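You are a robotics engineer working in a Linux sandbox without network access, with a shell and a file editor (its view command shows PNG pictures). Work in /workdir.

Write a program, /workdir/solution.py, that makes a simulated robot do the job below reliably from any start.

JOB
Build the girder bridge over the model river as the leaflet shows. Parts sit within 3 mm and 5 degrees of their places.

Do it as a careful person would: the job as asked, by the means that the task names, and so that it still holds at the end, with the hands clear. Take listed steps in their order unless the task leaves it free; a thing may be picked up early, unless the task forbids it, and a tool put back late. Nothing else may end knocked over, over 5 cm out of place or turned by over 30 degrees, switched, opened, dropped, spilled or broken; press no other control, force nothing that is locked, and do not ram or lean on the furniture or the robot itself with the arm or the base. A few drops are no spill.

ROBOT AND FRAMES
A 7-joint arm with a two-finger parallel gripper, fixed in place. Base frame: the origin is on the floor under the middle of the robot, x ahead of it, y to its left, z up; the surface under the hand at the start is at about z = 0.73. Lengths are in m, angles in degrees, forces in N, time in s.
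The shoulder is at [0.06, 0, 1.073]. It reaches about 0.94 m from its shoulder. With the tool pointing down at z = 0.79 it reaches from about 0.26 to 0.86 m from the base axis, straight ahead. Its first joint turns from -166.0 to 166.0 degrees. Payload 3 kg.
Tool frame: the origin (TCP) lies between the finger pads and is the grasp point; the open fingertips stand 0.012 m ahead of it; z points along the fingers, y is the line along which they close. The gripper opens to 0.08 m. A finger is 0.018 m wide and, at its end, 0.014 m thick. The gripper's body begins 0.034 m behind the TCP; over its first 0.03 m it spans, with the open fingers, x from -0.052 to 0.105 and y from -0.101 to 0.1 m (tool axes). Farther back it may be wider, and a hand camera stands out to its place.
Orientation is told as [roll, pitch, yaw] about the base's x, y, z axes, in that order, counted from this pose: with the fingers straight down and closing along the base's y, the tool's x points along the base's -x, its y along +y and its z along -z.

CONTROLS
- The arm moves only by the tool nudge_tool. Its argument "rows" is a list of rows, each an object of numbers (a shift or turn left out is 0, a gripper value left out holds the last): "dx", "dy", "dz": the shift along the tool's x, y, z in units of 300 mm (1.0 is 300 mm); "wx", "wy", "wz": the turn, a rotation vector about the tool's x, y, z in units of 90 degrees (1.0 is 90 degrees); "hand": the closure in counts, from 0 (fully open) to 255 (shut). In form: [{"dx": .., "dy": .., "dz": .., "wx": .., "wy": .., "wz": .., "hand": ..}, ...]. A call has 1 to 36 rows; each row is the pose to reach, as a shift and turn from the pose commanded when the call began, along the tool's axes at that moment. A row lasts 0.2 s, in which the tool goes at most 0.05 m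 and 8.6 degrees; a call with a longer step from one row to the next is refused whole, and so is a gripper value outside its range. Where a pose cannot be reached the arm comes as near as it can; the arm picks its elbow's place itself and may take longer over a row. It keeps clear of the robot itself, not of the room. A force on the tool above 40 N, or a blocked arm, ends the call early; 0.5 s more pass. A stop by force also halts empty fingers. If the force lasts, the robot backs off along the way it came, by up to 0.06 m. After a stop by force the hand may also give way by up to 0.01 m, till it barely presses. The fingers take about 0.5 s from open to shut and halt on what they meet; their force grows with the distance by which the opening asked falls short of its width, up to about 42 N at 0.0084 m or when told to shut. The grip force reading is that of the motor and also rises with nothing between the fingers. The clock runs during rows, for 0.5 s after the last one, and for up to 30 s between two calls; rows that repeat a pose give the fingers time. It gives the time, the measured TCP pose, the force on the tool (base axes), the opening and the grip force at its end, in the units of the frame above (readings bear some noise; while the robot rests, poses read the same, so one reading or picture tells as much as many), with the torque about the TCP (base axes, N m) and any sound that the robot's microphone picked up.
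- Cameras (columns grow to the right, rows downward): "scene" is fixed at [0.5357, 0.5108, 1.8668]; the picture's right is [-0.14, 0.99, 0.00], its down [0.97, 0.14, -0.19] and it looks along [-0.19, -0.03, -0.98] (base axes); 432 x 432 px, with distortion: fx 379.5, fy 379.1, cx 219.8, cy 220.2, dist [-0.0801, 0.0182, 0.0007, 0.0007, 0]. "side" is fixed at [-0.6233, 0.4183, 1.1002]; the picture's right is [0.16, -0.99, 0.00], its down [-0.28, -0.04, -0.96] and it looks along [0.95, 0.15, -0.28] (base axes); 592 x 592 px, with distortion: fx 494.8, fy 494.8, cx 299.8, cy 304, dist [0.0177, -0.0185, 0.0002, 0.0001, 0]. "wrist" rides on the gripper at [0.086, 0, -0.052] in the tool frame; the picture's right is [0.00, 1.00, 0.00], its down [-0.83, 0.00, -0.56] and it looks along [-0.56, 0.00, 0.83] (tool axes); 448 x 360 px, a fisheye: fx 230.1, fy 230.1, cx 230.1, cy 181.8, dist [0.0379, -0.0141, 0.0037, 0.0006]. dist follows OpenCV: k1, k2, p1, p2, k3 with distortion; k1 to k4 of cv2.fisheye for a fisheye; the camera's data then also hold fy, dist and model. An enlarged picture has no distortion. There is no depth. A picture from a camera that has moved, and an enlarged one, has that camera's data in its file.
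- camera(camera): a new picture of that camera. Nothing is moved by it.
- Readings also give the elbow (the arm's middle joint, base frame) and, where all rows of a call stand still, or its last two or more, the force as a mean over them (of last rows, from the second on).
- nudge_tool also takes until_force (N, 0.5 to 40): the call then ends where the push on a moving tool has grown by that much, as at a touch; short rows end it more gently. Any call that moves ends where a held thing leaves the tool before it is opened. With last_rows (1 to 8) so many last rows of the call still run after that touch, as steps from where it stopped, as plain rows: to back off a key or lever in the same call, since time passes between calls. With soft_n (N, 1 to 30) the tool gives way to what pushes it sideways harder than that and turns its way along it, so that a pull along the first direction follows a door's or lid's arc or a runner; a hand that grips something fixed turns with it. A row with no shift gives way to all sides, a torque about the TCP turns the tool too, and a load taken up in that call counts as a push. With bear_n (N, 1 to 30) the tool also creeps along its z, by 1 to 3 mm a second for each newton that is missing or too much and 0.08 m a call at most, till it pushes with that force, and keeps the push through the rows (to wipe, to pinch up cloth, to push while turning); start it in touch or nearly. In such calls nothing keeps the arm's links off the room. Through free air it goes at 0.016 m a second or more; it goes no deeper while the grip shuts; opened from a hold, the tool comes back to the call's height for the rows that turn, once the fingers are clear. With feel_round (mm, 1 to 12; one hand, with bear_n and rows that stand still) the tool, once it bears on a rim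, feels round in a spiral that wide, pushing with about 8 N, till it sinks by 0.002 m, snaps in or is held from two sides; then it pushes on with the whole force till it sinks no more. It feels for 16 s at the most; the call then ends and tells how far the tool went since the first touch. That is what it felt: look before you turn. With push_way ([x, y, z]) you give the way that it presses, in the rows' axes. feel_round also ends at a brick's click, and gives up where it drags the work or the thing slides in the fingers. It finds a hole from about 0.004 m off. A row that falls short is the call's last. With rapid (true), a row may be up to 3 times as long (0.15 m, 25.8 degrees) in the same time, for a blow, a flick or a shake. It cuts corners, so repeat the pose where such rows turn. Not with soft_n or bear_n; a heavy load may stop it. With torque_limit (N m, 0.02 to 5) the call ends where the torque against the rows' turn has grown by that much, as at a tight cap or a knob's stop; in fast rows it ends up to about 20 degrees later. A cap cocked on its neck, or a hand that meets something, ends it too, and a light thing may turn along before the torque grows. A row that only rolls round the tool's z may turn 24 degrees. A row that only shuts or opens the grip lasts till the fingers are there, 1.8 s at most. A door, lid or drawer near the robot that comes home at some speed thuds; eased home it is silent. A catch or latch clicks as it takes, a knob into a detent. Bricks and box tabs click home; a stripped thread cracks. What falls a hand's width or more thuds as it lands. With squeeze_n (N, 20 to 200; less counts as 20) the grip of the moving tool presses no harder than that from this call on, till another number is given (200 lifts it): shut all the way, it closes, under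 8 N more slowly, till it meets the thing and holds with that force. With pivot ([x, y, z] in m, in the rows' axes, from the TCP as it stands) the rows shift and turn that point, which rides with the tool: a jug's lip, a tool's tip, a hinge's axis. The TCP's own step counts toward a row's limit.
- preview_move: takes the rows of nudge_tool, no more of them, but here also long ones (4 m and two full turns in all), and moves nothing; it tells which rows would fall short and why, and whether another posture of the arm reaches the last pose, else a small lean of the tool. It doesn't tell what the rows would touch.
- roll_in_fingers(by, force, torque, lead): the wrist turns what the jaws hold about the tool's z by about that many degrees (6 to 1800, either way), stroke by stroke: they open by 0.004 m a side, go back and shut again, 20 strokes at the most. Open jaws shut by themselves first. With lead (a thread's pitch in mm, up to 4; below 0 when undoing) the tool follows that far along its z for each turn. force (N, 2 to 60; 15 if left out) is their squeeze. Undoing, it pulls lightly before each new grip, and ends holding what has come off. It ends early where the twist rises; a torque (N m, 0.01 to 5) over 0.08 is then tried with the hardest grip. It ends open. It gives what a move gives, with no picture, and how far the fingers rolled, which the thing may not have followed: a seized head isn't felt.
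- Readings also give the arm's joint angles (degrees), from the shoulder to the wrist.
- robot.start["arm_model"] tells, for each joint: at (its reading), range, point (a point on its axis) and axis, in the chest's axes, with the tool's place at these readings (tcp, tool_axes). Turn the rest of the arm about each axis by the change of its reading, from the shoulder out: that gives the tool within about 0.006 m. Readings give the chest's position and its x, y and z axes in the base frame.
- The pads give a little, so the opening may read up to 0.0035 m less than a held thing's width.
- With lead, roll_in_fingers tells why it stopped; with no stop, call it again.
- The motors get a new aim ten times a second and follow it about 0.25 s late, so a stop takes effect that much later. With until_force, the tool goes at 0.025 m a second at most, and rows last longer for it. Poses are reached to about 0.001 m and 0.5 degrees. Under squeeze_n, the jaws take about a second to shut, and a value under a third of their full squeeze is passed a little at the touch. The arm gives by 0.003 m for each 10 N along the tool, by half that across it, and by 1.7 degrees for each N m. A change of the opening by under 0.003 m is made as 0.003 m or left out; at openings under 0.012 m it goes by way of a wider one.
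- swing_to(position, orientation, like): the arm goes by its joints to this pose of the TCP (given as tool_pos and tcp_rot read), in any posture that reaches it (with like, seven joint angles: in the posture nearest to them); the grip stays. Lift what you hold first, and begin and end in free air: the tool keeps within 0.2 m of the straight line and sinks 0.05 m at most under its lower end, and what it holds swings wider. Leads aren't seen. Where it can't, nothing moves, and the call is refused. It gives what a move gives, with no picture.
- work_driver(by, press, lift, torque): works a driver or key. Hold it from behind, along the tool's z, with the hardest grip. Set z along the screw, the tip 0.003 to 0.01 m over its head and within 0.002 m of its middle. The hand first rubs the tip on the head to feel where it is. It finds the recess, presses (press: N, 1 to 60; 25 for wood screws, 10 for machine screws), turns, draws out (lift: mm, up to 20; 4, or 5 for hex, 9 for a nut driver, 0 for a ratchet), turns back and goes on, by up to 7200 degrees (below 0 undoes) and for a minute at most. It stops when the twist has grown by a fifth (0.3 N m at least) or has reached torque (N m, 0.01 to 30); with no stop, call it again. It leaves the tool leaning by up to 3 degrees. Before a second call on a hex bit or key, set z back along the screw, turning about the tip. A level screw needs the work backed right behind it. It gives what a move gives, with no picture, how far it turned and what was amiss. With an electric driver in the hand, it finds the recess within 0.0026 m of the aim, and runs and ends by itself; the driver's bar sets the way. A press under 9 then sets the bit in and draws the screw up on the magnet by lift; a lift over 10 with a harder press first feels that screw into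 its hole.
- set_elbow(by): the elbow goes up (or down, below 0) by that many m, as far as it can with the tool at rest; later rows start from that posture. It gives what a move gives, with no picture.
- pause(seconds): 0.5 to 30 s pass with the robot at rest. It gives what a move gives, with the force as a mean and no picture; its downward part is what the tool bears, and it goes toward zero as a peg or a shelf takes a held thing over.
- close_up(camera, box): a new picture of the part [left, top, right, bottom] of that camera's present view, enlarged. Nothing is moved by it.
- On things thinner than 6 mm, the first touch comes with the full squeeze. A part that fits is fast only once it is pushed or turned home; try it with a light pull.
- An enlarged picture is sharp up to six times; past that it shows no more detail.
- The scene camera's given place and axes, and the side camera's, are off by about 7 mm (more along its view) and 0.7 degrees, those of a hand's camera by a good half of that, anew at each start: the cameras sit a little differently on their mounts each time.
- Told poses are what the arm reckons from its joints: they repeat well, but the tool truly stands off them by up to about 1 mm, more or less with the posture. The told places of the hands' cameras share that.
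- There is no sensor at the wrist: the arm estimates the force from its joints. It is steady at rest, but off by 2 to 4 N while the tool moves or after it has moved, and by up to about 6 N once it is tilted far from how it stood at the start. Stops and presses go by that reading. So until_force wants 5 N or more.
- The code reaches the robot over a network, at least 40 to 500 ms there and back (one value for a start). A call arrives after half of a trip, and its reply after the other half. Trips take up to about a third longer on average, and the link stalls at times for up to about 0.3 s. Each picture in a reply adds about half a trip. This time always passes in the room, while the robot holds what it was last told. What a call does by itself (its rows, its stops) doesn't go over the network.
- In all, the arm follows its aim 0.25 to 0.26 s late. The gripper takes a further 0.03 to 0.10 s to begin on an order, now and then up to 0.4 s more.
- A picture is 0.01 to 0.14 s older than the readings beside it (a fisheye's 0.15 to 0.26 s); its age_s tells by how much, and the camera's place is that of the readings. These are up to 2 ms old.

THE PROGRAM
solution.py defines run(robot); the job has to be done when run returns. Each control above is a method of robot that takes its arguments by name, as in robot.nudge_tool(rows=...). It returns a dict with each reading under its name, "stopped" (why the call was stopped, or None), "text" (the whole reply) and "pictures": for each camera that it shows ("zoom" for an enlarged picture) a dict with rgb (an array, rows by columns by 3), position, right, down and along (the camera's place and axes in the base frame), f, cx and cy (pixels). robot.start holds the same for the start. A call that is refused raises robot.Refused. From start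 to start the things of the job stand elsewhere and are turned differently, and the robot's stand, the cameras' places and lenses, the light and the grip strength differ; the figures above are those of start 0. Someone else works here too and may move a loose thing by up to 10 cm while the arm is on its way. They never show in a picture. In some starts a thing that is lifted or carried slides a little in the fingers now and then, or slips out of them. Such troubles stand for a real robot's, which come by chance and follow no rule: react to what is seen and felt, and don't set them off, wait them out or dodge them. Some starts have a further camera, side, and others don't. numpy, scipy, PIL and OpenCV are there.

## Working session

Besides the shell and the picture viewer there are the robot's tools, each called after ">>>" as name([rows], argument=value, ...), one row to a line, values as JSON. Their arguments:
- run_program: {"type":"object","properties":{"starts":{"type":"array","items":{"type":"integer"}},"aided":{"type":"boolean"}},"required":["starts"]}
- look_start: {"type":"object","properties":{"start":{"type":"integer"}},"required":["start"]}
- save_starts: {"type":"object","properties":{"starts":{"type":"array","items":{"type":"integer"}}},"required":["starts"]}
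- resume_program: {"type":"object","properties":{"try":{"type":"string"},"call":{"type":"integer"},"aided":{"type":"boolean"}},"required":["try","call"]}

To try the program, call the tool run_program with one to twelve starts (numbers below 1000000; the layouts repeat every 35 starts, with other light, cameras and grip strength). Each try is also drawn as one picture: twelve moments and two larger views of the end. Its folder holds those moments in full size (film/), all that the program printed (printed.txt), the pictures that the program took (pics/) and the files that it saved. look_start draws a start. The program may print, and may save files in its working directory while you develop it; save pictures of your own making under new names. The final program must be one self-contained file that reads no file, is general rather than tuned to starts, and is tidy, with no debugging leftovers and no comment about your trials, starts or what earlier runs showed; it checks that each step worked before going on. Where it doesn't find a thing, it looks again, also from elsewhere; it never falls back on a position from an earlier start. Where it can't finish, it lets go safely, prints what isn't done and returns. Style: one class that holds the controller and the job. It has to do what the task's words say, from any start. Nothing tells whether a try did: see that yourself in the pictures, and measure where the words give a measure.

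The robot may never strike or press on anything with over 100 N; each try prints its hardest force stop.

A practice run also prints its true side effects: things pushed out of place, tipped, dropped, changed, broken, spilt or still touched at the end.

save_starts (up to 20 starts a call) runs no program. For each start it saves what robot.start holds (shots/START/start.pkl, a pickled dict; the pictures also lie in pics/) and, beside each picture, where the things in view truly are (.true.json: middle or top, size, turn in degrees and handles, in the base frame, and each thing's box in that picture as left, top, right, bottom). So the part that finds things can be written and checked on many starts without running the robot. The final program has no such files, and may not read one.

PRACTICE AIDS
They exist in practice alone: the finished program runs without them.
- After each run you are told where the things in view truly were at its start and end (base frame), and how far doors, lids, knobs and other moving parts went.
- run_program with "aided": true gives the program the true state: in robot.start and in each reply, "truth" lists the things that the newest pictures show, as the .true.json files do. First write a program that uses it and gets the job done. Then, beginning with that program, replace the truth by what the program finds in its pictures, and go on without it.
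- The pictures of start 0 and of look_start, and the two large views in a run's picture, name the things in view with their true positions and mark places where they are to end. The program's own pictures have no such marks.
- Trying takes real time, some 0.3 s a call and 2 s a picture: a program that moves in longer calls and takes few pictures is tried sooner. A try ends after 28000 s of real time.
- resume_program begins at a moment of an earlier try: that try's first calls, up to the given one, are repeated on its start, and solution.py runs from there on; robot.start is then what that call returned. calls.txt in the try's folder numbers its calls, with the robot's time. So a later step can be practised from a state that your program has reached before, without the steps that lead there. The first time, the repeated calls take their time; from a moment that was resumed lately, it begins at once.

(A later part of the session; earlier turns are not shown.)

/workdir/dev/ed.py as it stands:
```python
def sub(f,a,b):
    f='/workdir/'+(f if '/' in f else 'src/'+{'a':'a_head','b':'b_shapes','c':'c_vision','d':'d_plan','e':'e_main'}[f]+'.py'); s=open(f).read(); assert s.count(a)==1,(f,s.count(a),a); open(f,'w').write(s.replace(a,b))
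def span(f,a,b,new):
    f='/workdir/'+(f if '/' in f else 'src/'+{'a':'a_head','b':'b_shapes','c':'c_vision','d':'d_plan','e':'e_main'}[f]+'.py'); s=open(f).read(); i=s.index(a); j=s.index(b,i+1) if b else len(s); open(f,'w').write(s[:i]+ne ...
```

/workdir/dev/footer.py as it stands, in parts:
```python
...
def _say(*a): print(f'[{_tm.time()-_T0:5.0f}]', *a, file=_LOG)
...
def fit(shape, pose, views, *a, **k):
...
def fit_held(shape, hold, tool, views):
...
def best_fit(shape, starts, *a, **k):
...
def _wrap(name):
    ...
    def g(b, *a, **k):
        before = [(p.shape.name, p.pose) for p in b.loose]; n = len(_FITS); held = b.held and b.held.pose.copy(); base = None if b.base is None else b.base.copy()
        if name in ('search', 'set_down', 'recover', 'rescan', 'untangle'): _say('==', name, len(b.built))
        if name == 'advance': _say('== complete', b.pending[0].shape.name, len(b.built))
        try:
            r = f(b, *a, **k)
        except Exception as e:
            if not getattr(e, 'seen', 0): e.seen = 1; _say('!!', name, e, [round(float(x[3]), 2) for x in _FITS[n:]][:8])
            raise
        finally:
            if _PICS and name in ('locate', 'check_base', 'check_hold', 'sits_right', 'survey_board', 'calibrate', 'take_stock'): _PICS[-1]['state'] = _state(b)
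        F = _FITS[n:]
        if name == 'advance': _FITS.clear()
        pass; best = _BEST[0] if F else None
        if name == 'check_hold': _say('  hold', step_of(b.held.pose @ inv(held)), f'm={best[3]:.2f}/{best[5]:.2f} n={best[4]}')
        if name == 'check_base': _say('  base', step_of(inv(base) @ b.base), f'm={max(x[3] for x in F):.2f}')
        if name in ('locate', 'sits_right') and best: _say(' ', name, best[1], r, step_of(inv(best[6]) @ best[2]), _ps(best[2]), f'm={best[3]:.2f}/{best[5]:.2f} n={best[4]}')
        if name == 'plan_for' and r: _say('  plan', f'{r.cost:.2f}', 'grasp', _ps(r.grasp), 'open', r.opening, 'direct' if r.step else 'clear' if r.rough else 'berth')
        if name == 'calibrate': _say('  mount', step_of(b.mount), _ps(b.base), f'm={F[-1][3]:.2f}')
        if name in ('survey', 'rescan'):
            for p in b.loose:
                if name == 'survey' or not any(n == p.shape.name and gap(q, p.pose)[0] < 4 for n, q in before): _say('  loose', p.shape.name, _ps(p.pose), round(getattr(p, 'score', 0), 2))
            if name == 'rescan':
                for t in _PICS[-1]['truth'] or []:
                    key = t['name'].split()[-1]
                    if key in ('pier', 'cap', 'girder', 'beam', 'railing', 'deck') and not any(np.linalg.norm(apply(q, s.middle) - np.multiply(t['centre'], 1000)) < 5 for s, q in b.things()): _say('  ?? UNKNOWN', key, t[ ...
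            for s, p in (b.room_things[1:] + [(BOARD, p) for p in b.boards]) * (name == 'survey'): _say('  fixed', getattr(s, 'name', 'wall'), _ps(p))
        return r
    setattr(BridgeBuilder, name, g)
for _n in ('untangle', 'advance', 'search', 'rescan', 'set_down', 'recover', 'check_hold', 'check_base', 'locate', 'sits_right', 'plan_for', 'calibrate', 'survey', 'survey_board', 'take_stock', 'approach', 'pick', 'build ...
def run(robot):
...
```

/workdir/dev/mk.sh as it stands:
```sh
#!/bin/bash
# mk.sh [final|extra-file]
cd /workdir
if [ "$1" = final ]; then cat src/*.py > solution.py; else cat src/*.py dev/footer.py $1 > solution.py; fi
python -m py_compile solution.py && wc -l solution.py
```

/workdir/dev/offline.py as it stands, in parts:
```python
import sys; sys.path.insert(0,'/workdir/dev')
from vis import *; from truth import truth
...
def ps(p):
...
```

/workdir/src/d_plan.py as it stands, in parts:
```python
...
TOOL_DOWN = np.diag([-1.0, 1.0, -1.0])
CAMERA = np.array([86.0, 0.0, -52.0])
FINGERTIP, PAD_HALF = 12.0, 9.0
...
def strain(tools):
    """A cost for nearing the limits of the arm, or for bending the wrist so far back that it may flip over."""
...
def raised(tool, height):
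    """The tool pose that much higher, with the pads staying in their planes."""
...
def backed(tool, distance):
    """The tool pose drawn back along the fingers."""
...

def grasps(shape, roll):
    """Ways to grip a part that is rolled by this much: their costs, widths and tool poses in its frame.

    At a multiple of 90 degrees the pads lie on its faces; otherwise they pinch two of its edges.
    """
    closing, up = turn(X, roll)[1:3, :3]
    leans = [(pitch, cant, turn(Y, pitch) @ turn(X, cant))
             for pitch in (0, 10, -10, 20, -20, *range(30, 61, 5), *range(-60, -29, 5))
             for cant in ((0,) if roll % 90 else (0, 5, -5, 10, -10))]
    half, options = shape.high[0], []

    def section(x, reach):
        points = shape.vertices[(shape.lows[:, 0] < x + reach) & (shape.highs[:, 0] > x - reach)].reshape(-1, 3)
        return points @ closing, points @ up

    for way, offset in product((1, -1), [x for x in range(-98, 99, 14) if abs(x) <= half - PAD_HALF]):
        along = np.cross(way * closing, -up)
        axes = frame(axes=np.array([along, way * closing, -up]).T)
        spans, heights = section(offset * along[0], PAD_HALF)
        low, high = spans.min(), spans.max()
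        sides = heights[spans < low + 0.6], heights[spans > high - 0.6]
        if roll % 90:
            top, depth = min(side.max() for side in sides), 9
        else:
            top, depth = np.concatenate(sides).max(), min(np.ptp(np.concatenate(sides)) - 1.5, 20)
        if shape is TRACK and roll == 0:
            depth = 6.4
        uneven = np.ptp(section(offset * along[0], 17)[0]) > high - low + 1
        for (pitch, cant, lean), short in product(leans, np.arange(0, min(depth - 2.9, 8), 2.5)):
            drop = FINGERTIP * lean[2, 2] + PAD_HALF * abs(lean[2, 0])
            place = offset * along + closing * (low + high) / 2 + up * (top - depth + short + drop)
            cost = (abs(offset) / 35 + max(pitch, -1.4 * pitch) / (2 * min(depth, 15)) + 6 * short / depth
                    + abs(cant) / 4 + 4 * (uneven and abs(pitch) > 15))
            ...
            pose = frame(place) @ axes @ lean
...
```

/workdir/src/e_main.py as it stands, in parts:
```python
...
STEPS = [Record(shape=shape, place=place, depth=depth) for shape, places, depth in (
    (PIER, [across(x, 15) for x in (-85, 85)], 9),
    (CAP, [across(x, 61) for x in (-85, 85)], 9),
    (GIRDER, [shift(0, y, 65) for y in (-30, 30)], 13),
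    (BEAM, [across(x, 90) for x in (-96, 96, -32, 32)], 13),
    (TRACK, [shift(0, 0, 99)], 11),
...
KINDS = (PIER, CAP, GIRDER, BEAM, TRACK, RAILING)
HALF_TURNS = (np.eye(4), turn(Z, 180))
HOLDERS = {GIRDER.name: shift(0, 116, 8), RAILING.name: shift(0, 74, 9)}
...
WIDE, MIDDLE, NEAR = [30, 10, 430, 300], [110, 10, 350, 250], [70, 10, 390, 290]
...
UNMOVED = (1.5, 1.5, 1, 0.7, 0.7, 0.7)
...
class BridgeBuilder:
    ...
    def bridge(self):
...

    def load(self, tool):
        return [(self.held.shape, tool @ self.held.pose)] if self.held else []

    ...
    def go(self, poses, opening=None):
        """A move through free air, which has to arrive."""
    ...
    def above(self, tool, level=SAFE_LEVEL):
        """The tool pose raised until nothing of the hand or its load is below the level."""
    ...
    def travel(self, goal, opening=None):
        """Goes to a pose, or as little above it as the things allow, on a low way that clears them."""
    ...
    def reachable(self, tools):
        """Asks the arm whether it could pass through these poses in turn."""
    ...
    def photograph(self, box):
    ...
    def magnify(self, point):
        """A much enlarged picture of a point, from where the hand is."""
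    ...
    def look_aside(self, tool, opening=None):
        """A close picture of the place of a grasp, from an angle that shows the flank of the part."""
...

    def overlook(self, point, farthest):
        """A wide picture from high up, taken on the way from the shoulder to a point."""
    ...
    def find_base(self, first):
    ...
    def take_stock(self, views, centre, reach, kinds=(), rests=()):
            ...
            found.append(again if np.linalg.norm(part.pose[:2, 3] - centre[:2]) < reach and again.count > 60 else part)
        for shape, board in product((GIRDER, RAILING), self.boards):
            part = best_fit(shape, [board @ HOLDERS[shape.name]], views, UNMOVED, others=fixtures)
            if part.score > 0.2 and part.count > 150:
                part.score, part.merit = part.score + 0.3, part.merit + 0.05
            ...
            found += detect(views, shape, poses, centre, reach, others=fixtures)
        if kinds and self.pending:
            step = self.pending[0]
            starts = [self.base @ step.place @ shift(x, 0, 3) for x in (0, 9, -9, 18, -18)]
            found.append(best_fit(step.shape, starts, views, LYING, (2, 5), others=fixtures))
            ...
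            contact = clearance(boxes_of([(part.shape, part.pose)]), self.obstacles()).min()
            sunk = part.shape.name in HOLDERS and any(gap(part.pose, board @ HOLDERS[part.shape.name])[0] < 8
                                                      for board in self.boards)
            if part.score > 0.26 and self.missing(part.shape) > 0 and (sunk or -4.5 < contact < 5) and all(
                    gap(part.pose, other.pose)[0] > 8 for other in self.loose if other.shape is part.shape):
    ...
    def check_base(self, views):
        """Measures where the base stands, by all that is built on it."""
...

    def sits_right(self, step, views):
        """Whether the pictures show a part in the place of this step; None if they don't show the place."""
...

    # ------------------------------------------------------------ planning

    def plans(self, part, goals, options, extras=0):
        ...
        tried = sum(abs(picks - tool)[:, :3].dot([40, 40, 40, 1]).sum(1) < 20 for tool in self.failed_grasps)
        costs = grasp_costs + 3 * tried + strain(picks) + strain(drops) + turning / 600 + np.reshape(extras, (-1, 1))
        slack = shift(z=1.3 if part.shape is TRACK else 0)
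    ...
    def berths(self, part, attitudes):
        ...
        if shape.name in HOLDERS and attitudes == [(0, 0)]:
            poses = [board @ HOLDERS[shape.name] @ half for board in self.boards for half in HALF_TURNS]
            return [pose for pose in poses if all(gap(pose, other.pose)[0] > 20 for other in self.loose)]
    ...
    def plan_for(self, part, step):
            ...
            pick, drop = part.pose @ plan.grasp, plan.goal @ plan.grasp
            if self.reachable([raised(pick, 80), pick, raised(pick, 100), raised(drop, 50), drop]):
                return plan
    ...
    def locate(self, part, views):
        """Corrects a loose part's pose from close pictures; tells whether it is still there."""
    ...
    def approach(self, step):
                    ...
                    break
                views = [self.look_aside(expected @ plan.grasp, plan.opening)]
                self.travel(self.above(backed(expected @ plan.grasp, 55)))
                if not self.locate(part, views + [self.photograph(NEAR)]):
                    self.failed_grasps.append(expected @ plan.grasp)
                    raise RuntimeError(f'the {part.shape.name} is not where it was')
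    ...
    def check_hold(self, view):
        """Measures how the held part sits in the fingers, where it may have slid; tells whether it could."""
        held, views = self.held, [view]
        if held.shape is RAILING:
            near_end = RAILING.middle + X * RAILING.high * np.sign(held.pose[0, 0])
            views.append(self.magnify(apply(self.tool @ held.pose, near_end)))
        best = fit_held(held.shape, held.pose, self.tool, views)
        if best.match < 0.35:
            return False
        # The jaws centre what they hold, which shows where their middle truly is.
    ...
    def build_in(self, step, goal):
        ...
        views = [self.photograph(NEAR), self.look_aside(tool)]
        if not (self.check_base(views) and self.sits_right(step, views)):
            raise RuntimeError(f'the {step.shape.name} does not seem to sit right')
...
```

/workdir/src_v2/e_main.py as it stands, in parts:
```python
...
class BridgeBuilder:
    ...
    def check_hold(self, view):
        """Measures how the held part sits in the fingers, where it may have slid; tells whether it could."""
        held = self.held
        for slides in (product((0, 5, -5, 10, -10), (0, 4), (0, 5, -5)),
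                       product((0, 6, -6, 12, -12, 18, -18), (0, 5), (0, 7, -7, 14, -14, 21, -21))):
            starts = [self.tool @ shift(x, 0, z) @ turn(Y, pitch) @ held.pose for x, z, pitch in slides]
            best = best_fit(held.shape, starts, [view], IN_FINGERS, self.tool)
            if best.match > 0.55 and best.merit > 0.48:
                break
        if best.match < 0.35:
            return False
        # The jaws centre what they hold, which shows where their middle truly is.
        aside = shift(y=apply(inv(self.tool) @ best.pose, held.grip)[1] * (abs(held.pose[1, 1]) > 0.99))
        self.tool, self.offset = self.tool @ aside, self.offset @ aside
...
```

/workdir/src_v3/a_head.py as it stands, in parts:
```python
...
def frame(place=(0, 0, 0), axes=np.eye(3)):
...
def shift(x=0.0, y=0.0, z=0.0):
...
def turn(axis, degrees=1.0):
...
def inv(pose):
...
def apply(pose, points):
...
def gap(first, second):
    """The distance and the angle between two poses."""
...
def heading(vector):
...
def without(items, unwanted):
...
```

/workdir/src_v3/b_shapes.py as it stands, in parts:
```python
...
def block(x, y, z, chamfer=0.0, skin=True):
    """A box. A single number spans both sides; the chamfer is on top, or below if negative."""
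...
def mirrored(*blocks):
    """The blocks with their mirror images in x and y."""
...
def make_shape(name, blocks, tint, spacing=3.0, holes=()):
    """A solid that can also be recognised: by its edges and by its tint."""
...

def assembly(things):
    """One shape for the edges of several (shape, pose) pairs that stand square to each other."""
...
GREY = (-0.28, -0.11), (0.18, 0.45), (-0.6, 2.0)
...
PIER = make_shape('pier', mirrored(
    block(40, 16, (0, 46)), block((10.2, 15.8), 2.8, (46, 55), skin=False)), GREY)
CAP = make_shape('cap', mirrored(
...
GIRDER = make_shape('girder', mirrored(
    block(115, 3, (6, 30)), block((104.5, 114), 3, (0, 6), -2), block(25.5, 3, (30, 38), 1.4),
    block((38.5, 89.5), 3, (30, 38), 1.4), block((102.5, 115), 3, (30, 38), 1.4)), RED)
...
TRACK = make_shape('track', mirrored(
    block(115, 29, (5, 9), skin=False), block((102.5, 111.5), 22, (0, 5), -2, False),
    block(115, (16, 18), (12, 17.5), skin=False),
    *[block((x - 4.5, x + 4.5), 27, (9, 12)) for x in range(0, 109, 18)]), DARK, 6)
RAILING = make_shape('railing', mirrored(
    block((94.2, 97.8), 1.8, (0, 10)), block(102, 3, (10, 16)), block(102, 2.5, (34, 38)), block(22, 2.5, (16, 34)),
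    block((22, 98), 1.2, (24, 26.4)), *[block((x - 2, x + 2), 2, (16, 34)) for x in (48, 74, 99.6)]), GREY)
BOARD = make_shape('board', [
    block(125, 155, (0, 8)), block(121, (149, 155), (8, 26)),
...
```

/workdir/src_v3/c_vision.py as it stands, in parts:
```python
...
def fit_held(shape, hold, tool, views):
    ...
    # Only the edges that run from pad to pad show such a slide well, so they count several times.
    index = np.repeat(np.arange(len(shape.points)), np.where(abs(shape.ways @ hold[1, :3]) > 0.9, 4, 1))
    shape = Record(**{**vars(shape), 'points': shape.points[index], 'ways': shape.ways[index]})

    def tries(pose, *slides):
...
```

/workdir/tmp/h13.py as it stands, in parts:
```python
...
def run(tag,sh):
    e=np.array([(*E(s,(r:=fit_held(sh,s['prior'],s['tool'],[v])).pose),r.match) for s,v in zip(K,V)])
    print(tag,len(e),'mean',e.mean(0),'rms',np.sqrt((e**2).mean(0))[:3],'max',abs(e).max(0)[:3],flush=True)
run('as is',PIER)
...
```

```bash
cd /workdir && sed -i '/^run(.as is/,$d; /^for k,v in D/d' tmp/h13.py && sed -i "s/    print(tag,len(e)/    print([(s['run'][-7:],s['ids'][0],s['truth']['tilt'],x.round(1).tolist()) for s,x in zip(K,e) if abs(x[2])>1.9])\n    print(tag,len(e)/" tmp/h13.py && cat >> tmp/h13.py <<'E'
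for a,w,lo,hi,pg in ((39.7,16,.3,45.7,54.5),(39.7,16.1,.4,45.5,54),(39.85,16.1,.5,45.6,54.2),(40,16.15,.5,45.5,54.2)):
    run((a,w,lo,hi,pg),make_shape('pier',mirrored(block(a,w,(lo,hi)),block((10.2,15.8),2.8,(hi,pg),skin=False)),GREY))
E
python tmp/h13.py
```

```text
[('tart143', 19, 6, [2.0, 2.3, -4.1, 0.6]), ('tart126', 30, 4, [0.8, 2.8, -3.4, 0.7]), ('tart126', 35, 4, [0.9, 2.8, -3.7, 0.7]), ('tart140', 22, 0, [0.1, -0.8, 2.2, 0.8]), ('tart143', 28, 5, [-0.5, 1.2, -2.4, 0.6])]
(39.7, 16, 0.3, 45.7, 54.5) 42 mean [ 0.21  0.98 -0.01  0.74] rms [0.79 1.29 1.22] max [2.21 2.78 4.07]
[('tart143', 19, 6, [2.0, 2.5, -4.2, 0.6]), ('tart126', 38, 4, [1.1, -0.8, 2.2, 0.8]), ('tart126', 39, 2, [0.5, -0.9, 2.1, 0.8]), ('tart143', 28, 5, [-0.5, 1.3, -2.5, 0.6])]
(39.7, 16.1, 0.4, 45.5, 54) 42 mean [0.27 0.91 0.11 0.74] rms [0.85 1.2  1.03] max [2.28 2.5  4.16]
[('tart143', 19, 6, [1.9, 2.1, -4.1, 0.6]), ('tart126', 38, 4, [1.0, -0.9, 2.3, 0.8]), ('tart126', 39, 2, [0.3, -1.1, 2.3, 0.8]), ('tart143', 28, 5, [-0.4, 1.0, -2.5, 0.6])]
(39.85, 16.1, 0.5, 45.6, 54.2) 42 mean [0.23 0.77 0.12 0.74] rms [0.75 1.09 1.03] max [2.08 2.11 4.07]
[('tart143', 19, 6, [1.7, 1.9, -4.0, 0.6]), ('tart126', 39, 2, [0.2, -1.1, 2.4, 0.8]), ('tart140', 22, 0, [0.2, -0.6, 2.1, 0.8]), ('tart143', 28, 5, [-0.2, 0.8, -2.4, 0.6])]
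(40, 16.15, 0.5, 45.5, 54.2) 42 mean [0.23 0.77 0.16 0.74] rms [0.69 1.06 0.99] max [1.92 1.98 3.98]
```

```bash
cd /workdir && cat > tmp/e3.py <<'E'
import sys; sys.path.insert(0,'/workdir/dev')
from ed import *
sub('b',"block(40, 16, (0, 46)), block((10.2, 15.8), 2.8, (46, 55), skin=False)), GREY)","block(40, 16.1, (0.5, 45.6)), block((10.2, 15.8), 2.8, (45.6, 54.2), skin=False)), GREY)")
sub('b','def assembly(things):','''def with_edges(shape, index):
    """The shape with these of its edge points only."""
    return Record(**{**vars(shape), 'points': shape.points[index], 'ways': shape.ways[index]})


def assembly(things):''')
sub('b',"BOARD = make_shape(","""BEVELLED_RAILING = make_shape('railing', [
    block(102, 3.1, (10.25, 16), 0.25), block(102, 2.1, (16, 34), 0.25), block(102, 2.6, (34.25, 38), 0.25)], GREY, 0.8)
RAILING_ENDS = with_edges(BEVELLED_RAILING, abs(BEVELLED_RAILING.points[:, 0]) > 101)
BOARD = make_shape(""")
sub('c','''    index = np.repeat(np.arange(len(shape.points)), np.where(abs(shape.ways @ hold[1, :3]) > 0.9, 4, 1))
    shape = Record(**{**vars(shape), 'points': shape.points[index], 'ways': shape.ways[index]})
''','''    crosswise = abs(shape.ways @ hold[1, :3]) > 0.9
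    shape = with_edges(shape, np.repeat(np.arange(len(crosswise)), np.where(crosswise, 4, 1)))
''')
sub('e','''        held, views = self.held, [view]
        if held.shape is RAILING:
            near_end = RAILING.middle + X * RAILING.high * np.sign(held.pose[0, 0])
            views.append(self.magnify(apply(self.tool @ held.pose, near_end)))
        best = fit_held(held.shape, held.pose, self.tool, views)
        if best.match < 0.35:
''','''        held = self.held
        if held.shape is RAILING and abs(held.pose[1, 1]) > 0.99:
            # From above, a railing's bars show only how it lies sideways; a slide shows on the face of its end.
            pose = fit(RAILING, self.tool @ held.pose, [view], (0.01, 1, 0.01, 0.4, 0.01, 0.4), 1.2, self.tool).pose
            hold, near_end = inv(self.tool) @ pose, RAILING.middle + X * RAILING.high * np.sign(held.pose[0, 0])
            view = self.magnify(apply(pose, near_end))
            best = fit_held(RAILING_ENDS, hold, self.tool, [view])
        else:
            best = fit_held(held.shape, held.pose, self.tool, [view])
        if best.match < 0.42:
''')
span('e','    def sits_right(self','    # ------------------------------------------------------------ planning','''    def misfit(self, step, views):
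        """How far a part is from the place of this step, as a share of what is allowed; nan if the place isn't seen."""
        expected = self.base @ step.place
        others = [thing for thing in self.bridge() if gap(thing[1], expected)[0] > 1]
        slips = [(0, 0, 0), (0, 4, 0), (0, 4, 2.5), (0, 4, -2.5)] + [(x, 2, 0) for x in (6, -6, 12, -12, 18, -18)]
        starts = [expected @ shift(x, 0, z) @ turn(Y, pitch) for x, z, pitch in slips]
        result = best_fit(step.shape, starts, views, (2, 2, 2, 2, 2, 2), axes=expected, others=others)
        if result.count < 60:
            return np.nan
        if result.match < (0.3 if result.colour > 0.3 else 0.5):
            return np.inf
        errors = apply(result.pose, step.shape.vertices) - apply(expected, step.shape.vertices)
        return max(np.linalg.norm(errors, axis=2).max() / 4.2, np.linalg.norm(errors.mean((0, 1))) / 2.8)

    def judge(self, step, views):
        """The misfit of a step's part. Where it seems only a little amiss, a close look decides."""
        misfit = self.misfit(step, views)
        if 1 < misfit < 2.5:
            tools = [self.base @ step.place @ half @ frame(Z * step.shape.high, TOOL_DOWN) for half in HALF_TURNS]
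            views = self.look_closely(min(tools, key=lambda tool: strain(tool) + gap(tool, self.tool)[1] / 90))
            self.check_base(views)
            misfit = self.misfit(step, views)
        return misfit

    def inspect(self, views):
        """Checks the base and the parts that nothing covers; those that don't sit right are to be built in again."""
        if not self.check_base(views):
            self.base = self.find_base(self.overlook(self.base[:3, 3], 600))
            self.check_base(views)
        uppermost = max(self.built, key=lambda step: step.place[2, 3], default=None)
        for step in self.built:
            if (step.shape is uppermost.shape or step.shape is TRACK) and self.judge(step, views) > 1:
                self.built = without(self.built, step)
        self.pending = [step for step in STEPS if all(step is not done for done in self.built)]
        if self.pending and self.judge(self.pending[0], views) < 1:
            self.built.append(self.pending.pop(0))

''')
sub('e',"if not (self.check_base(views) and self.sits_right(step, views)):","if not (self.check_base(views) and self.judge(step, views) < 1):")
sub('e','''    def overlook(self, point, farthest):''','''    def look_closely(self, tool, opening=None):
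        """Two close pictures of the place of a grasp: from the side, then along the fingers."""
        aside = self.look_aside(tool, opening)
        self.travel(self.above(backed(tool, 55)))
        return [aside, self.photograph(NEAR)]

    def overlook(self, point, farthest):''')
sub('e','''                views = [self.look_aside(expected @ plan.grasp, plan.opening)]
                self.travel(self.above(backed(expected @ plan.grasp, 55)))
                if not self.locate(part, views + [self.photograph(NEAR)]):
''','''                if not self.locate(part, self.look_closely(expected @ plan.grasp, plan.opening)):
''')
sub('e','''            sunk = part.shape.name in HOLDERS and any(gap(part.pose, board @ HOLDERS[part.shape.name])[0] < 8
                                                      for board in self.boards)
''','''            sunk = any(gap(part.pose, seat)[0] < 10 for seat in self.seats(part.shape))
''')
sub('e','''    def load(self, tool):''','''    def holders(self, shape):
        return [board @ HOLDERS[shape.name] for board in self.boards if shape.name in HOLDERS]

    def seats(self, shape):
        """The places where a part of this kind reaches into a holder or into the bridge."""
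        return self.holders(shape) + [self.base @ step.place for step in self.pending if step.shape is shape]

    def load(self, tool):''')
sub('e','''        for shape, board in product((GIRDER, RAILING), self.boards):
            part = best_fit(shape, [board @ HOLDERS[shape.name]], views, UNMOVED, others=fixtures)
''','''        for shape, holder in [(shape, holder) for shape in KINDS for holder in self.holders(shape)]:
            part = best_fit(shape, [holder], views, UNMOVED, others=fixtures)
''')
sub('e','''        if kinds and self.pending:
            step = self.pending[0]
''','''        for step in self.pending[:2] if kinds else []:
''')
sub('e',"poses = [board @ HOLDERS[shape.name] @ half for board in self.boards for half in HALF_TURNS]","poses = [holder @ half for holder in self.holders(shape) for half in HALF_TURNS]")
sub('e',"costs = grasp_costs + 3 * tried + strain(picks) + strain(drops) + turning / 600 + np.reshape(extras, (-1, 1))",
"""at_pick, at_drop = (np.maximum(strain(tools), strain(backed(tools, 55))) for tools in (picks, drops))
        costs = grasp_costs + 3 * tried + at_pick + at_drop + turning / 600 + np.reshape(extras, (-1, 1))""")
sub('e',"if self.reachable([raised(pick, 80), pick, raised(pick, 100), raised(drop, 50), drop]):","if self.reachable([backed(pick, 55), pick, raised(pick, 100), raised(drop, 50), drop, backed(drop, 55)]):")
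span('d','''    closing, up = turn(X, roll)[1:3, :3]''',None,'''    closing, up = turn(X, roll)[1:3, :3]
    pitches = (0, 10, -10, 20, -20, *range(30, 61, 5), *range(-60, -29, 5))
    cants = [(cant, turn(X, cant)) for cant in ((0,) if roll % 90 else (0, 5, -5, 10, -10))]
    half, options = shape.high[0], []
    for way, offset in product((1, -1), [x for x in range(-98, 99, 14) if abs(x) <= half - PAD_HALF]):
        along = np.cross(way * closing, -up)
        axes = frame(axes=np.array([along, way * closing, -up]).T)
        top, depth = grip_depth(shape, offset * along[0], roll)
        for pitch, short in product(pitches, np.arange(0, min(depth - 2.9, 8), 2.5)):
            lean = turn(Y, pitch)
            drop = FINGERTIP * lean[2, 2] + PAD_HALF * abs(lean[2, 0])
            pose = frame(offset * along + up * (top - depth + short + drop)) @ axes @ lean
            low, high, sure = pad_contact(apply(inv(pose), shape.points))
            cost = (abs(offset) / 35 + max(pitch, -1.4 * pitch) / (2 * min(depth, 15)) + 6 * short / depth
                    + 4 * (not sure))
            # The camera has to see the held part well, and of a plain railing also the face of its end.
            cost += max(35 + offset - half, 0) / 8
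            if shape is RAILING and roll == 0:
                eye = abs(apply(pose, CAMERA)) - shape.high
                cost += max(27 - heading(eye[[2, 0]]), 0) / 3 + abs(pitch) / 20
            pose = pose @ shift(y=(low + high) / 2)
            options += [(cost + abs(cant) / 4, round(high - low, 1), pose @ tilt) for cant, tilt in cants]
    return [np.array(column) for column in zip(*[option for option in options if 3 < option[1] < 72])]


''')
sub('d','def grasps(shape, roll):','''def grip_depth(shape, x, roll):
    """The height of the flanks of a rolled part at this point of its length, and how far down the pads may go."""
    points = shape.vertices[(shape.lows[:, 0] < x + PAD_HALF) & (shape.highs[:, 0] > x - PAD_HALF)].reshape(-1, 3)
    _, spans, heights = apply(turn(X, roll), points).T
    flanks = heights[spans < spans.min() + 0.6], heights[spans > spans.max() - 0.6]
    if roll % 90:
        return min(flank.max() for flank in flanks), 9
    both = np.concatenate(flanks)
    return both.max(), 6.4 if shape is TRACK and roll == 0 else min(np.ptp(both) - 1.5, 20)


def pad_contact(points):
    """Where the pads meet a part, given its edge points in the tool's frame, and whether they meet it broadly."""
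    between, near = (points[(abs(points[:, 0]) < PAD_HALF + play) & (points[:, 2] < FINGERTIP + play)]
                     for play in (-0.9, 2))
    if len(between) < 4:
        return 0, 0, False
    low, high = between[:, 1].min(), between[:, 1].max()
    patches = [np.ptp(between[abs(between[:, 1] - side) < 0.6], axis=0).max() for side in (low, high)]
    return low, high, min(patches) > 5.7 and np.ptp(near[:, 1]) < high - low + 1.1


def grasps(shape, roll):''')
sub('dev/footer.py',"'check_hold', 'sits_right', 'survey_board'","'check_hold', 'misfit', 'survey_board'")
sub('dev/footer.py',"if name in ('locate', 'sits_right') and best: _say(' ', name, best[1], r,","if name in ('locate', 'misfit') and best: _say(' ', name, best[1], np.round(r, 2),")
sub('dev/footer.py',"'locate', 'sits_right', 'plan_for'","'locate', 'misfit', 'plan_for'")
E
python tmp/e3.py && dev/mk.sh && cat > tmp/g1.py <<'E'
import sys; sys.path.insert(0,'/workdir/dev')
from offline import *
for sh in KINDS:
  for roll in (0,90,180,30):
    t0=time.time(); c,w,p=grasps(sh,roll); k=np.argsort(c)[:1]
    print(sh.name,roll,len(c),f'{time.time()-t0:.2f}s',[(round(float(c[i]),2),float(w[i]),ps(p[i])) for i in k], sorted(set(w.tolist())))
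E
python tmp/g1.py | cut -c1-220
```

```text
1536 solution.py
pier 0 3800 0.06s [(0.0, 32.2, '[ 0.   0.  37.6][180.   0. 180.]')] [32.2]
pier 90 3800 0.06s [(0.73, 53.7, '[-14.    9.5  27.4][90.  0. 10.]')] [45.1, 52.3, 53.7]
pier 180 3800 0.06s [(0.0, 32.2, '[ 0.  -0.   8.5][ -0.   0. 180.]')] [32.2]
pier 30 570 0.04s [(0.0, 50.4, '[ 0.  -4.2 15.7][150.   0.   0.]')] [48.3, 49.7, 50.4]
cap 0 2790 0.05s [(0.0, 38.0, '[ 0.   0.  13.5][180.   0. 180.]')] [38.0]
cap 90 3800 0.06s [(0.0, 10.0, '[ 0. 11.  5.][90.  0.  0.]')] [10.0, 14.8, 15.7, 17.0]
cap 180 2550 0.04s [(0.0, 38.0, '[ 0.   0.  -3.5][0. 0. 0.]')] [38.0]
cap 30 570 0.04s [(0.0, 37.9, '[ 0.  -1.1  3.1][150.   0.   0.]')] [37.9]
girder 0 11400 0.20s [(0.0, 6.0, '[ 0.  0. 30.][180.   0.   0.]')] [6.0]
girder 90 2850 0.05s [(0.0, 32.0, '[ 0.  10.5 22. ][-90.   0. 180.]')] [24.0, 29.5, 30.6, 32.0, 33.9, 35.3, 35.6, 36.3, 37.0]
girder 180 11400 0.20s [(0.0, 6.0, '[ 0. -0. 14.][0. 0. 0.]')] [6.0]
girder 30 1710 0.11s [(0.0, 20.5, '[ 0.  -4.4 13.7][-150.    0.  180.]')] [19.7, 20.3, 20.5, 20.8, 20.9, 21.5, 22.2, 22.4, 22.5]
cross beam 0 5320 0.08s [(0.0, 12.0, '[ 0.   0.  13.5][180.   0. 180.]')] [12.0]
cross beam 90 4780 0.08s [(0.0, 14.0, '[0.  7.5 7. ][90.  0.  0.]')] [12.9, 13.2, 13.7, 14.0, 15.0, 17.9, 18.7, 19.2, 20.0]
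cross beam 180 5320 0.08s [(0.0, 12.0, '[ 0.  -0.   0.5][ -0.   0. 180.]')] [12.0]
cross beam 30 798 0.05s [(0.0, 17.4, '[ 0.  -0.   6.9][-150.    0.  180.]')] [17.4, 18.2, 18.4, 19.3, 19.7, 20.0, 20.4]
track 0 5700 0.10s [(0.0, 58.0, '[ 0.   0.  14.6][180.   0. 180.]')] [48.0, 54.0, 58.0]
track 90 11400 0.20s [(0.0, 12.5, '[ 0.  21.  11.2][-90.   0. 180.]')] [7.0, 12.5, 17.0, 17.5]Traceback (most recent call last):
  File "/workdir/tmp/g1.py", line 5, in <module>
    t0=time.time(); c,w,p=grasps(sh,roll); k=np.argsort(c)[:1]
                    ^^^^^
ValueError: not enough values to unpack (expected 3, got 0)
```

```bash
cd /workdir; wc -l src/*.py; cat src/a_head.py src/b_shapes.py
```

```text
   80 src/a_head.py
  157 src/b_shapes.py
  301 src/c_vision.py
  195 src/d_plan.py
  718 src/e_main.py
 1451 total
"""Builds the girder bridge: piers, caps, girders, cross beams, track and railings.

Every thing is known by its shape. The wrist camera finds it by fitting the shape's
edges to pictures; the same shapes keep the hand clear of what stands around.
Lengths are in mm and angles in degrees, except where the robot is spoken to.
"""
from functools import cache
from itertools import product
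from types import SimpleNamespace as Record

import cv2
import numpy as np
from scipy.spatial.transform import Rotation

TABLE = 730.0
SHOULDER = np.array([60.0, 0.0, 1073.0])
X, Y, Z = np.eye(3)


# ---------------------------------------------------------------- poses

def frame(place=(0, 0, 0), axes=np.eye(3)):
    pose = np.eye(4)
    pose[:3, :3], pose[:3, 3] = axes, place
    return pose


def shift(x=0.0, y=0.0, z=0.0):
    return frame((x, y, z))


def turn(axis, degrees=1.0):
    vector = np.multiply(axis, degrees, dtype=float)
    return frame(axes=Rotation.from_rotvec(vector, degrees=True).as_matrix())


def inv(pose):
    return np.linalg.inv(pose)


def apply(pose, points):
    return points @ pose[:3, :3].T + pose[:3, 3]


def step_of(pose):
    """The shift and the rotation vector that make up a pose."""
    return np.r_[pose[:3, 3], Rotation.from_matrix(pose[:3, :3]).as_rotvec(degrees=True)]


def pose_of(step):
    return frame(step[:3]) @ turn(step[3:])


def gap(first, second):
    """The distance and the angle between two poses."""
    step = step_of(inv(first) @ second)
    return np.linalg.norm(step[:3]), np.linalg.norm(step[3:])


def heading(vector):
    return np.degrees(np.arctan2(vector[1], vector[0]))


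def levelled(pose):
    """The level pose on the table with the same place and heading."""
    return shift(*pose[:2, 3], TABLE) @ turn(Z, heading(pose[:, 0]))


def wrap(degrees):
    return (degrees + 180) % 360 - 180


def unit(vectors):
    return vectors / (np.linalg.norm(vectors, axis=-1, keepdims=True) + 1e-12)


def without(items, unwanted):
    return [item for item in items if item is not unwanted]


# ---------------------------------------------------------------- shapes

def block(x, y, z, chamfer=0.0, skin=True):
    """A box. A single number spans both sides; the chamfer is on top, or below if negative."""
    spans = [(-s, s) if np.isscalar(s) else s for s in (x, y, z)]
    low, high = np.array(spans, float).T
    return Record(low=low, high=high, chamfer=chamfer, skin=skin)


def mirrored(*blocks):
    """The blocks with their mirror images in x and y."""
    found = {}
    for b, sx, sy in product(blocks, (1, -1), (1, -1)):
        ends = np.sort([b.low * (sx, sy, 1), b.high * (sx, sy, 1)], axis=0)
        found[tuple(ends.flat)] = block(*ends.T, b.chamfer, b.skin)
    return list(found.values())


def planes_of(b):
    """Rows (n, d) such that n.p <= d inside the block."""
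    up, end = (1, b.high[2]) if b.chamfer >= 0 else (-1, -b.low[2])
    rows = [np.r_[s * axis, max(s * axis @ b.low, s * axis @ b.high)]
            for axis, s in product((X, Y, Z), (1, -1))]
    rows += [(row + (0, 0, up, end - abs(b.chamfer))) / 2 ** 0.5 for row in rows[:4]]
    return np.array(rows)


def edges_of(b):
    cut = abs(b.chamfer)
    levels = [(b.low[2], 0), (b.high[2], 0)]
    if b.chamfer > 0:
        levels[1:] = [(b.high[2] - cut, 0), (b.high[2], cut)]
    elif b.chamfer < 0:
        levels[:1] = [(b.low[2], cut), (b.low[2] + cut, 0)]
    rings = []
    for z, inset in levels:
        (x0, y0), (x1, y1) = b.low[:2] + inset, b.high[:2] - inset
        rings.append(np.array([(x0, y0, z), (x1, y0, z), (x1, y1, z), (x0, y1, z)]))
    edges = [pair for ring in rings for pair in zip(ring, np.roll(ring, 1, axis=0))]
    return edges + [pair for lower, upper in zip(rings, rings[1:]) for pair in zip(lower, upper)]


def inside(planes, points):
    return (points @ planes[..., :3].transpose(0, 2, 1) <= planes[:, None, :, 3]).all(2).any(0)


def make_solid(blocks):
    """A union of blocks, as far as it hides other things or stands in the way."""
    lows, highs = np.array([b.low for b in blocks]), np.array([b.high for b in blocks])
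    low, high = lows.min(0), highs.max(0)
    return Record(lows=lows, highs=highs, low=low, high=high, middle=(low + high) / 2,
                  vertices=np.array([list(product(*zip(b.low, b.high))) for b in blocks]),
                  planes=np.array([planes_of(b) for b in blocks]))


def edge_points(blocks, planes, spacing, holes):
    """Points on the creases of a union of blocks and on the rims of its holes, with their directions."""
    points, ways = [], []
    for start, end in (edge for b in blocks for edge in edges_of(b)):
        length = np.linalg.norm(end - start)
        count = int(np.ceil(length / spacing)) + (length < 6) if length > 3 else 0
        points += [start + (end - start) * (k + 0.5) / count for k in range(count)]
        ways += [(end - start) / length] * count
    points, first = np.unique(np.round(points, 3), axis=0, return_index=True)
    ways = np.array(ways)[first]
    across = unit(np.cross(ways, (0.3, 0.5, 0.7)))
    filled = sum(inside(planes, points + 0.2 * (np.cos(a) * across + np.sin(a) * np.cross(ways, across)))
                 for a in np.arange(24) * np.pi / 12)
    crease = (abs(filled - 12) > 1) & (filled < 23)
    points, ways = list(points[crease]), list(ways[crease])
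    for (x, z, radius), side, angle in product(holes, (1, -1), np.arange(12) * np.pi / 6):
        points.append((side * x + radius * np.cos(angle), radius * np.sin(angle), z))
        ways.append((-np.sin(angle), np.cos(angle), 0))
    return np.array(points), np.array(ways)


def skin_points(blocks, planes, spacing):
    """Points on the bare faces of the blocks that carry the thing's colour, with their normals."""
    points, normals = [], []
    for b, axis, side in product([b for b in blocks if b.skin], range(3), (0, 1)):
        counts = np.ceil((b.high - b.low) / spacing).astype(int)
        for share in product(*[[side] if k == axis else (np.arange(n) + 0.5) / n for k, n in enumerate(counts)]):
            points.append(b.low + (b.high - b.low) * share)
            normals.append(np.eye(3)[axis] * (2 * side - 1))
    points, normals = np.array(points), np.array(normals)
    bare = ~inside(planes, points + 0.2 * normals)
    return points[bare], normals[bare]


def make_shape(name, blocks, tint, spacing=3.0, holes=()):
    """A solid that can also be recognised: by its edges and by its tint."""
    shape = make_solid(blocks)
    shape.name, shape.tint = name, tint
    shape.points, shape.ways = edge_points(blocks, shape.planes, spacing, holes)
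    shape.skin, shape.normals = skin_points(blocks, shape.planes, 4 * spacing)
    return shape


def with_edges(shape, index):
    """The shape with these of its edge points only."""
    return Record(**{**vars(shape), 'points': shape.points[index], 'ways': shape.ways[index]})


def assembly(things):
    """One shape for the edges of several (shape, pose) pairs that stand square to each other."""
    whole = Record(name='bridge', middle=np.zeros(3), low=np.full(3, -200), high=np.full(3, 200))
    whole.points = np.vstack([apply(pose, shape.points) for shape, pose in things])
    whole.ways = np.vstack([shape.ways @ pose[:3, :3].T for shape, pose in things])
    whole.planes = np.vstack([shape.planes * (1, 1, 1, -1) @ inv(pose) * (1, 1, 1, -1) for shape, pose in things])
    return whole


# A tint holds the ranges of log(red / green), log(blue / green) and log(green), less those of wood.
GREEN = (-1.0, -0.25), (-1.5, 0.0), (-1.5, 1.5)
RED = (0.4, 2.0), (-0.2, 0.4), (-2.0, 0.5)
BLUE = (-0.6, -0.26), (0.36, 0.9), (-1.8, 0.2)
GREY = (-0.28, -0.11), (0.18, 0.45), (-0.6, 2.0)
CREAM = (-0.2, -0.11), (0.07, 0.21), (-0.4, 2.0)
WOOD = (-0.08, 0.15), (-0.25, 0.12), (-1.0, 1.0)
DARK = (-0.1, 0.3), (-0.1, 0.35), (-3.0, -0.6)

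# Each part lies along its x, is gripped across its y and has its lowest point at z = 0.
BASE = make_shape('base', mirrored(
    block((60, 145), 65, (0, 15)), block(60, 65, (0, 15), skin=False),
    block((63.5, 68.5), 45.5, (15, 24), 1.8, False), block((101.5, 106.5), 45.5, (15, 24), 1.8, False),
    block((63.5, 106.5), (40.5, 45.5), (15, 24), 1.8, False)), GREEN, 6)
PIER = make_shape('pier', mirrored(
    block(40, 16.1, (0.5, 45.6)), block((10.2, 15.8), 2.8, (45.6, 54.2), skin=False)), GREY)
CAP = make_shape('cap', mirrored(
    block(45, 19, (0, 10)), block((22.5, 26.5), 14, (10, 17), 1.3), block((33.5, 37.5), 14, (10, 17), 1.3)),
    CREAM, holes=[(13, 10, 3.4)])
GIRDER = make_shape('girder', mirrored(
    block(115, 3, (6, 30)), block((104.5, 114), 3, (0, 6), -2), block(25.5, 3, (30, 38), 1.4),
    block((38.5, 89.5), 3, (30, 38), 1.4), block((102.5, 115), 3, (30, 38), 1.4)), RED)
BEAM = make_shape('cross beam', mirrored(
    block(26.5, 6, (0, 5)), block(36, 6, (5, 14)), block((33.5, 36), 6, (0, 5)),
    block((29.5, 36), 6, (14, 20), 1.3), block((36, 52), 6, (0, 20))), BLUE, holes=[(45, 20, 2.8)])
TRACK = make_shape('track', mirrored(
    block(115, 29, (5, 9), skin=False), block((102.5, 111.5), 22, (0, 5), -2, False),
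    block(115, (16, 18), (12, 17.5), skin=False),
    *[block((x - 4.5, x + 4.5), 27, (9, 12)) for x in range(0, 109, 18)]), DARK, 6)
RAILING = make_shape('railing', mirrored(
    block((94.2, 97.8), 1.8, (0, 10)), block(102, 3, (10, 16)), block(102, 2.5, (34, 38)), block(22, 2.5, (16, 34)),
    block((22, 98), 1.2, (24, 26.4)), *[block((x - 2, x + 2), 2, (16, 34)) for x in (48, 74, 99.6)]), GREY)
BEVELLED_RAILING = make_shape('railing', [
    block(102, 3.1, (10.25, 16), 0.25), block(102, 2.1, (16, 34), 0.25), block(102, 2.6, (34.25, 38), 0.25)], GREY, 0.8)
RAILING_ENDS = with_edges(BEVELLED_RAILING, abs(BEVELLED_RAILING.points[:, 0]) > 101)
BOARD = make_shape('board', [
    block(125, 155, (0, 8)), block(121, (149, 155), (8, 26)),
    *[block((x - 10, x + 10), (66, 82), (8, 19)) for x in (-96, 96)],
    *[block((x - 5, x + 5), (y - 3, y + 3), (8, 22)) for x in (-85, 85) for y in (109.5, 122.5)]], WOOD, 8)
LEAFLET = make_shape('leaflet', [block(210, (0, 297), (-2, 0))], GREY, 12)
LEAFLET_LEAN = shift(z=8) @ turn(X, 60)
WALL = make_solid([block(2000, (0, 500), (0, 2000))])
TABLE_TOP = make_solid([block(2000, 2000, (-500, 0))])
```

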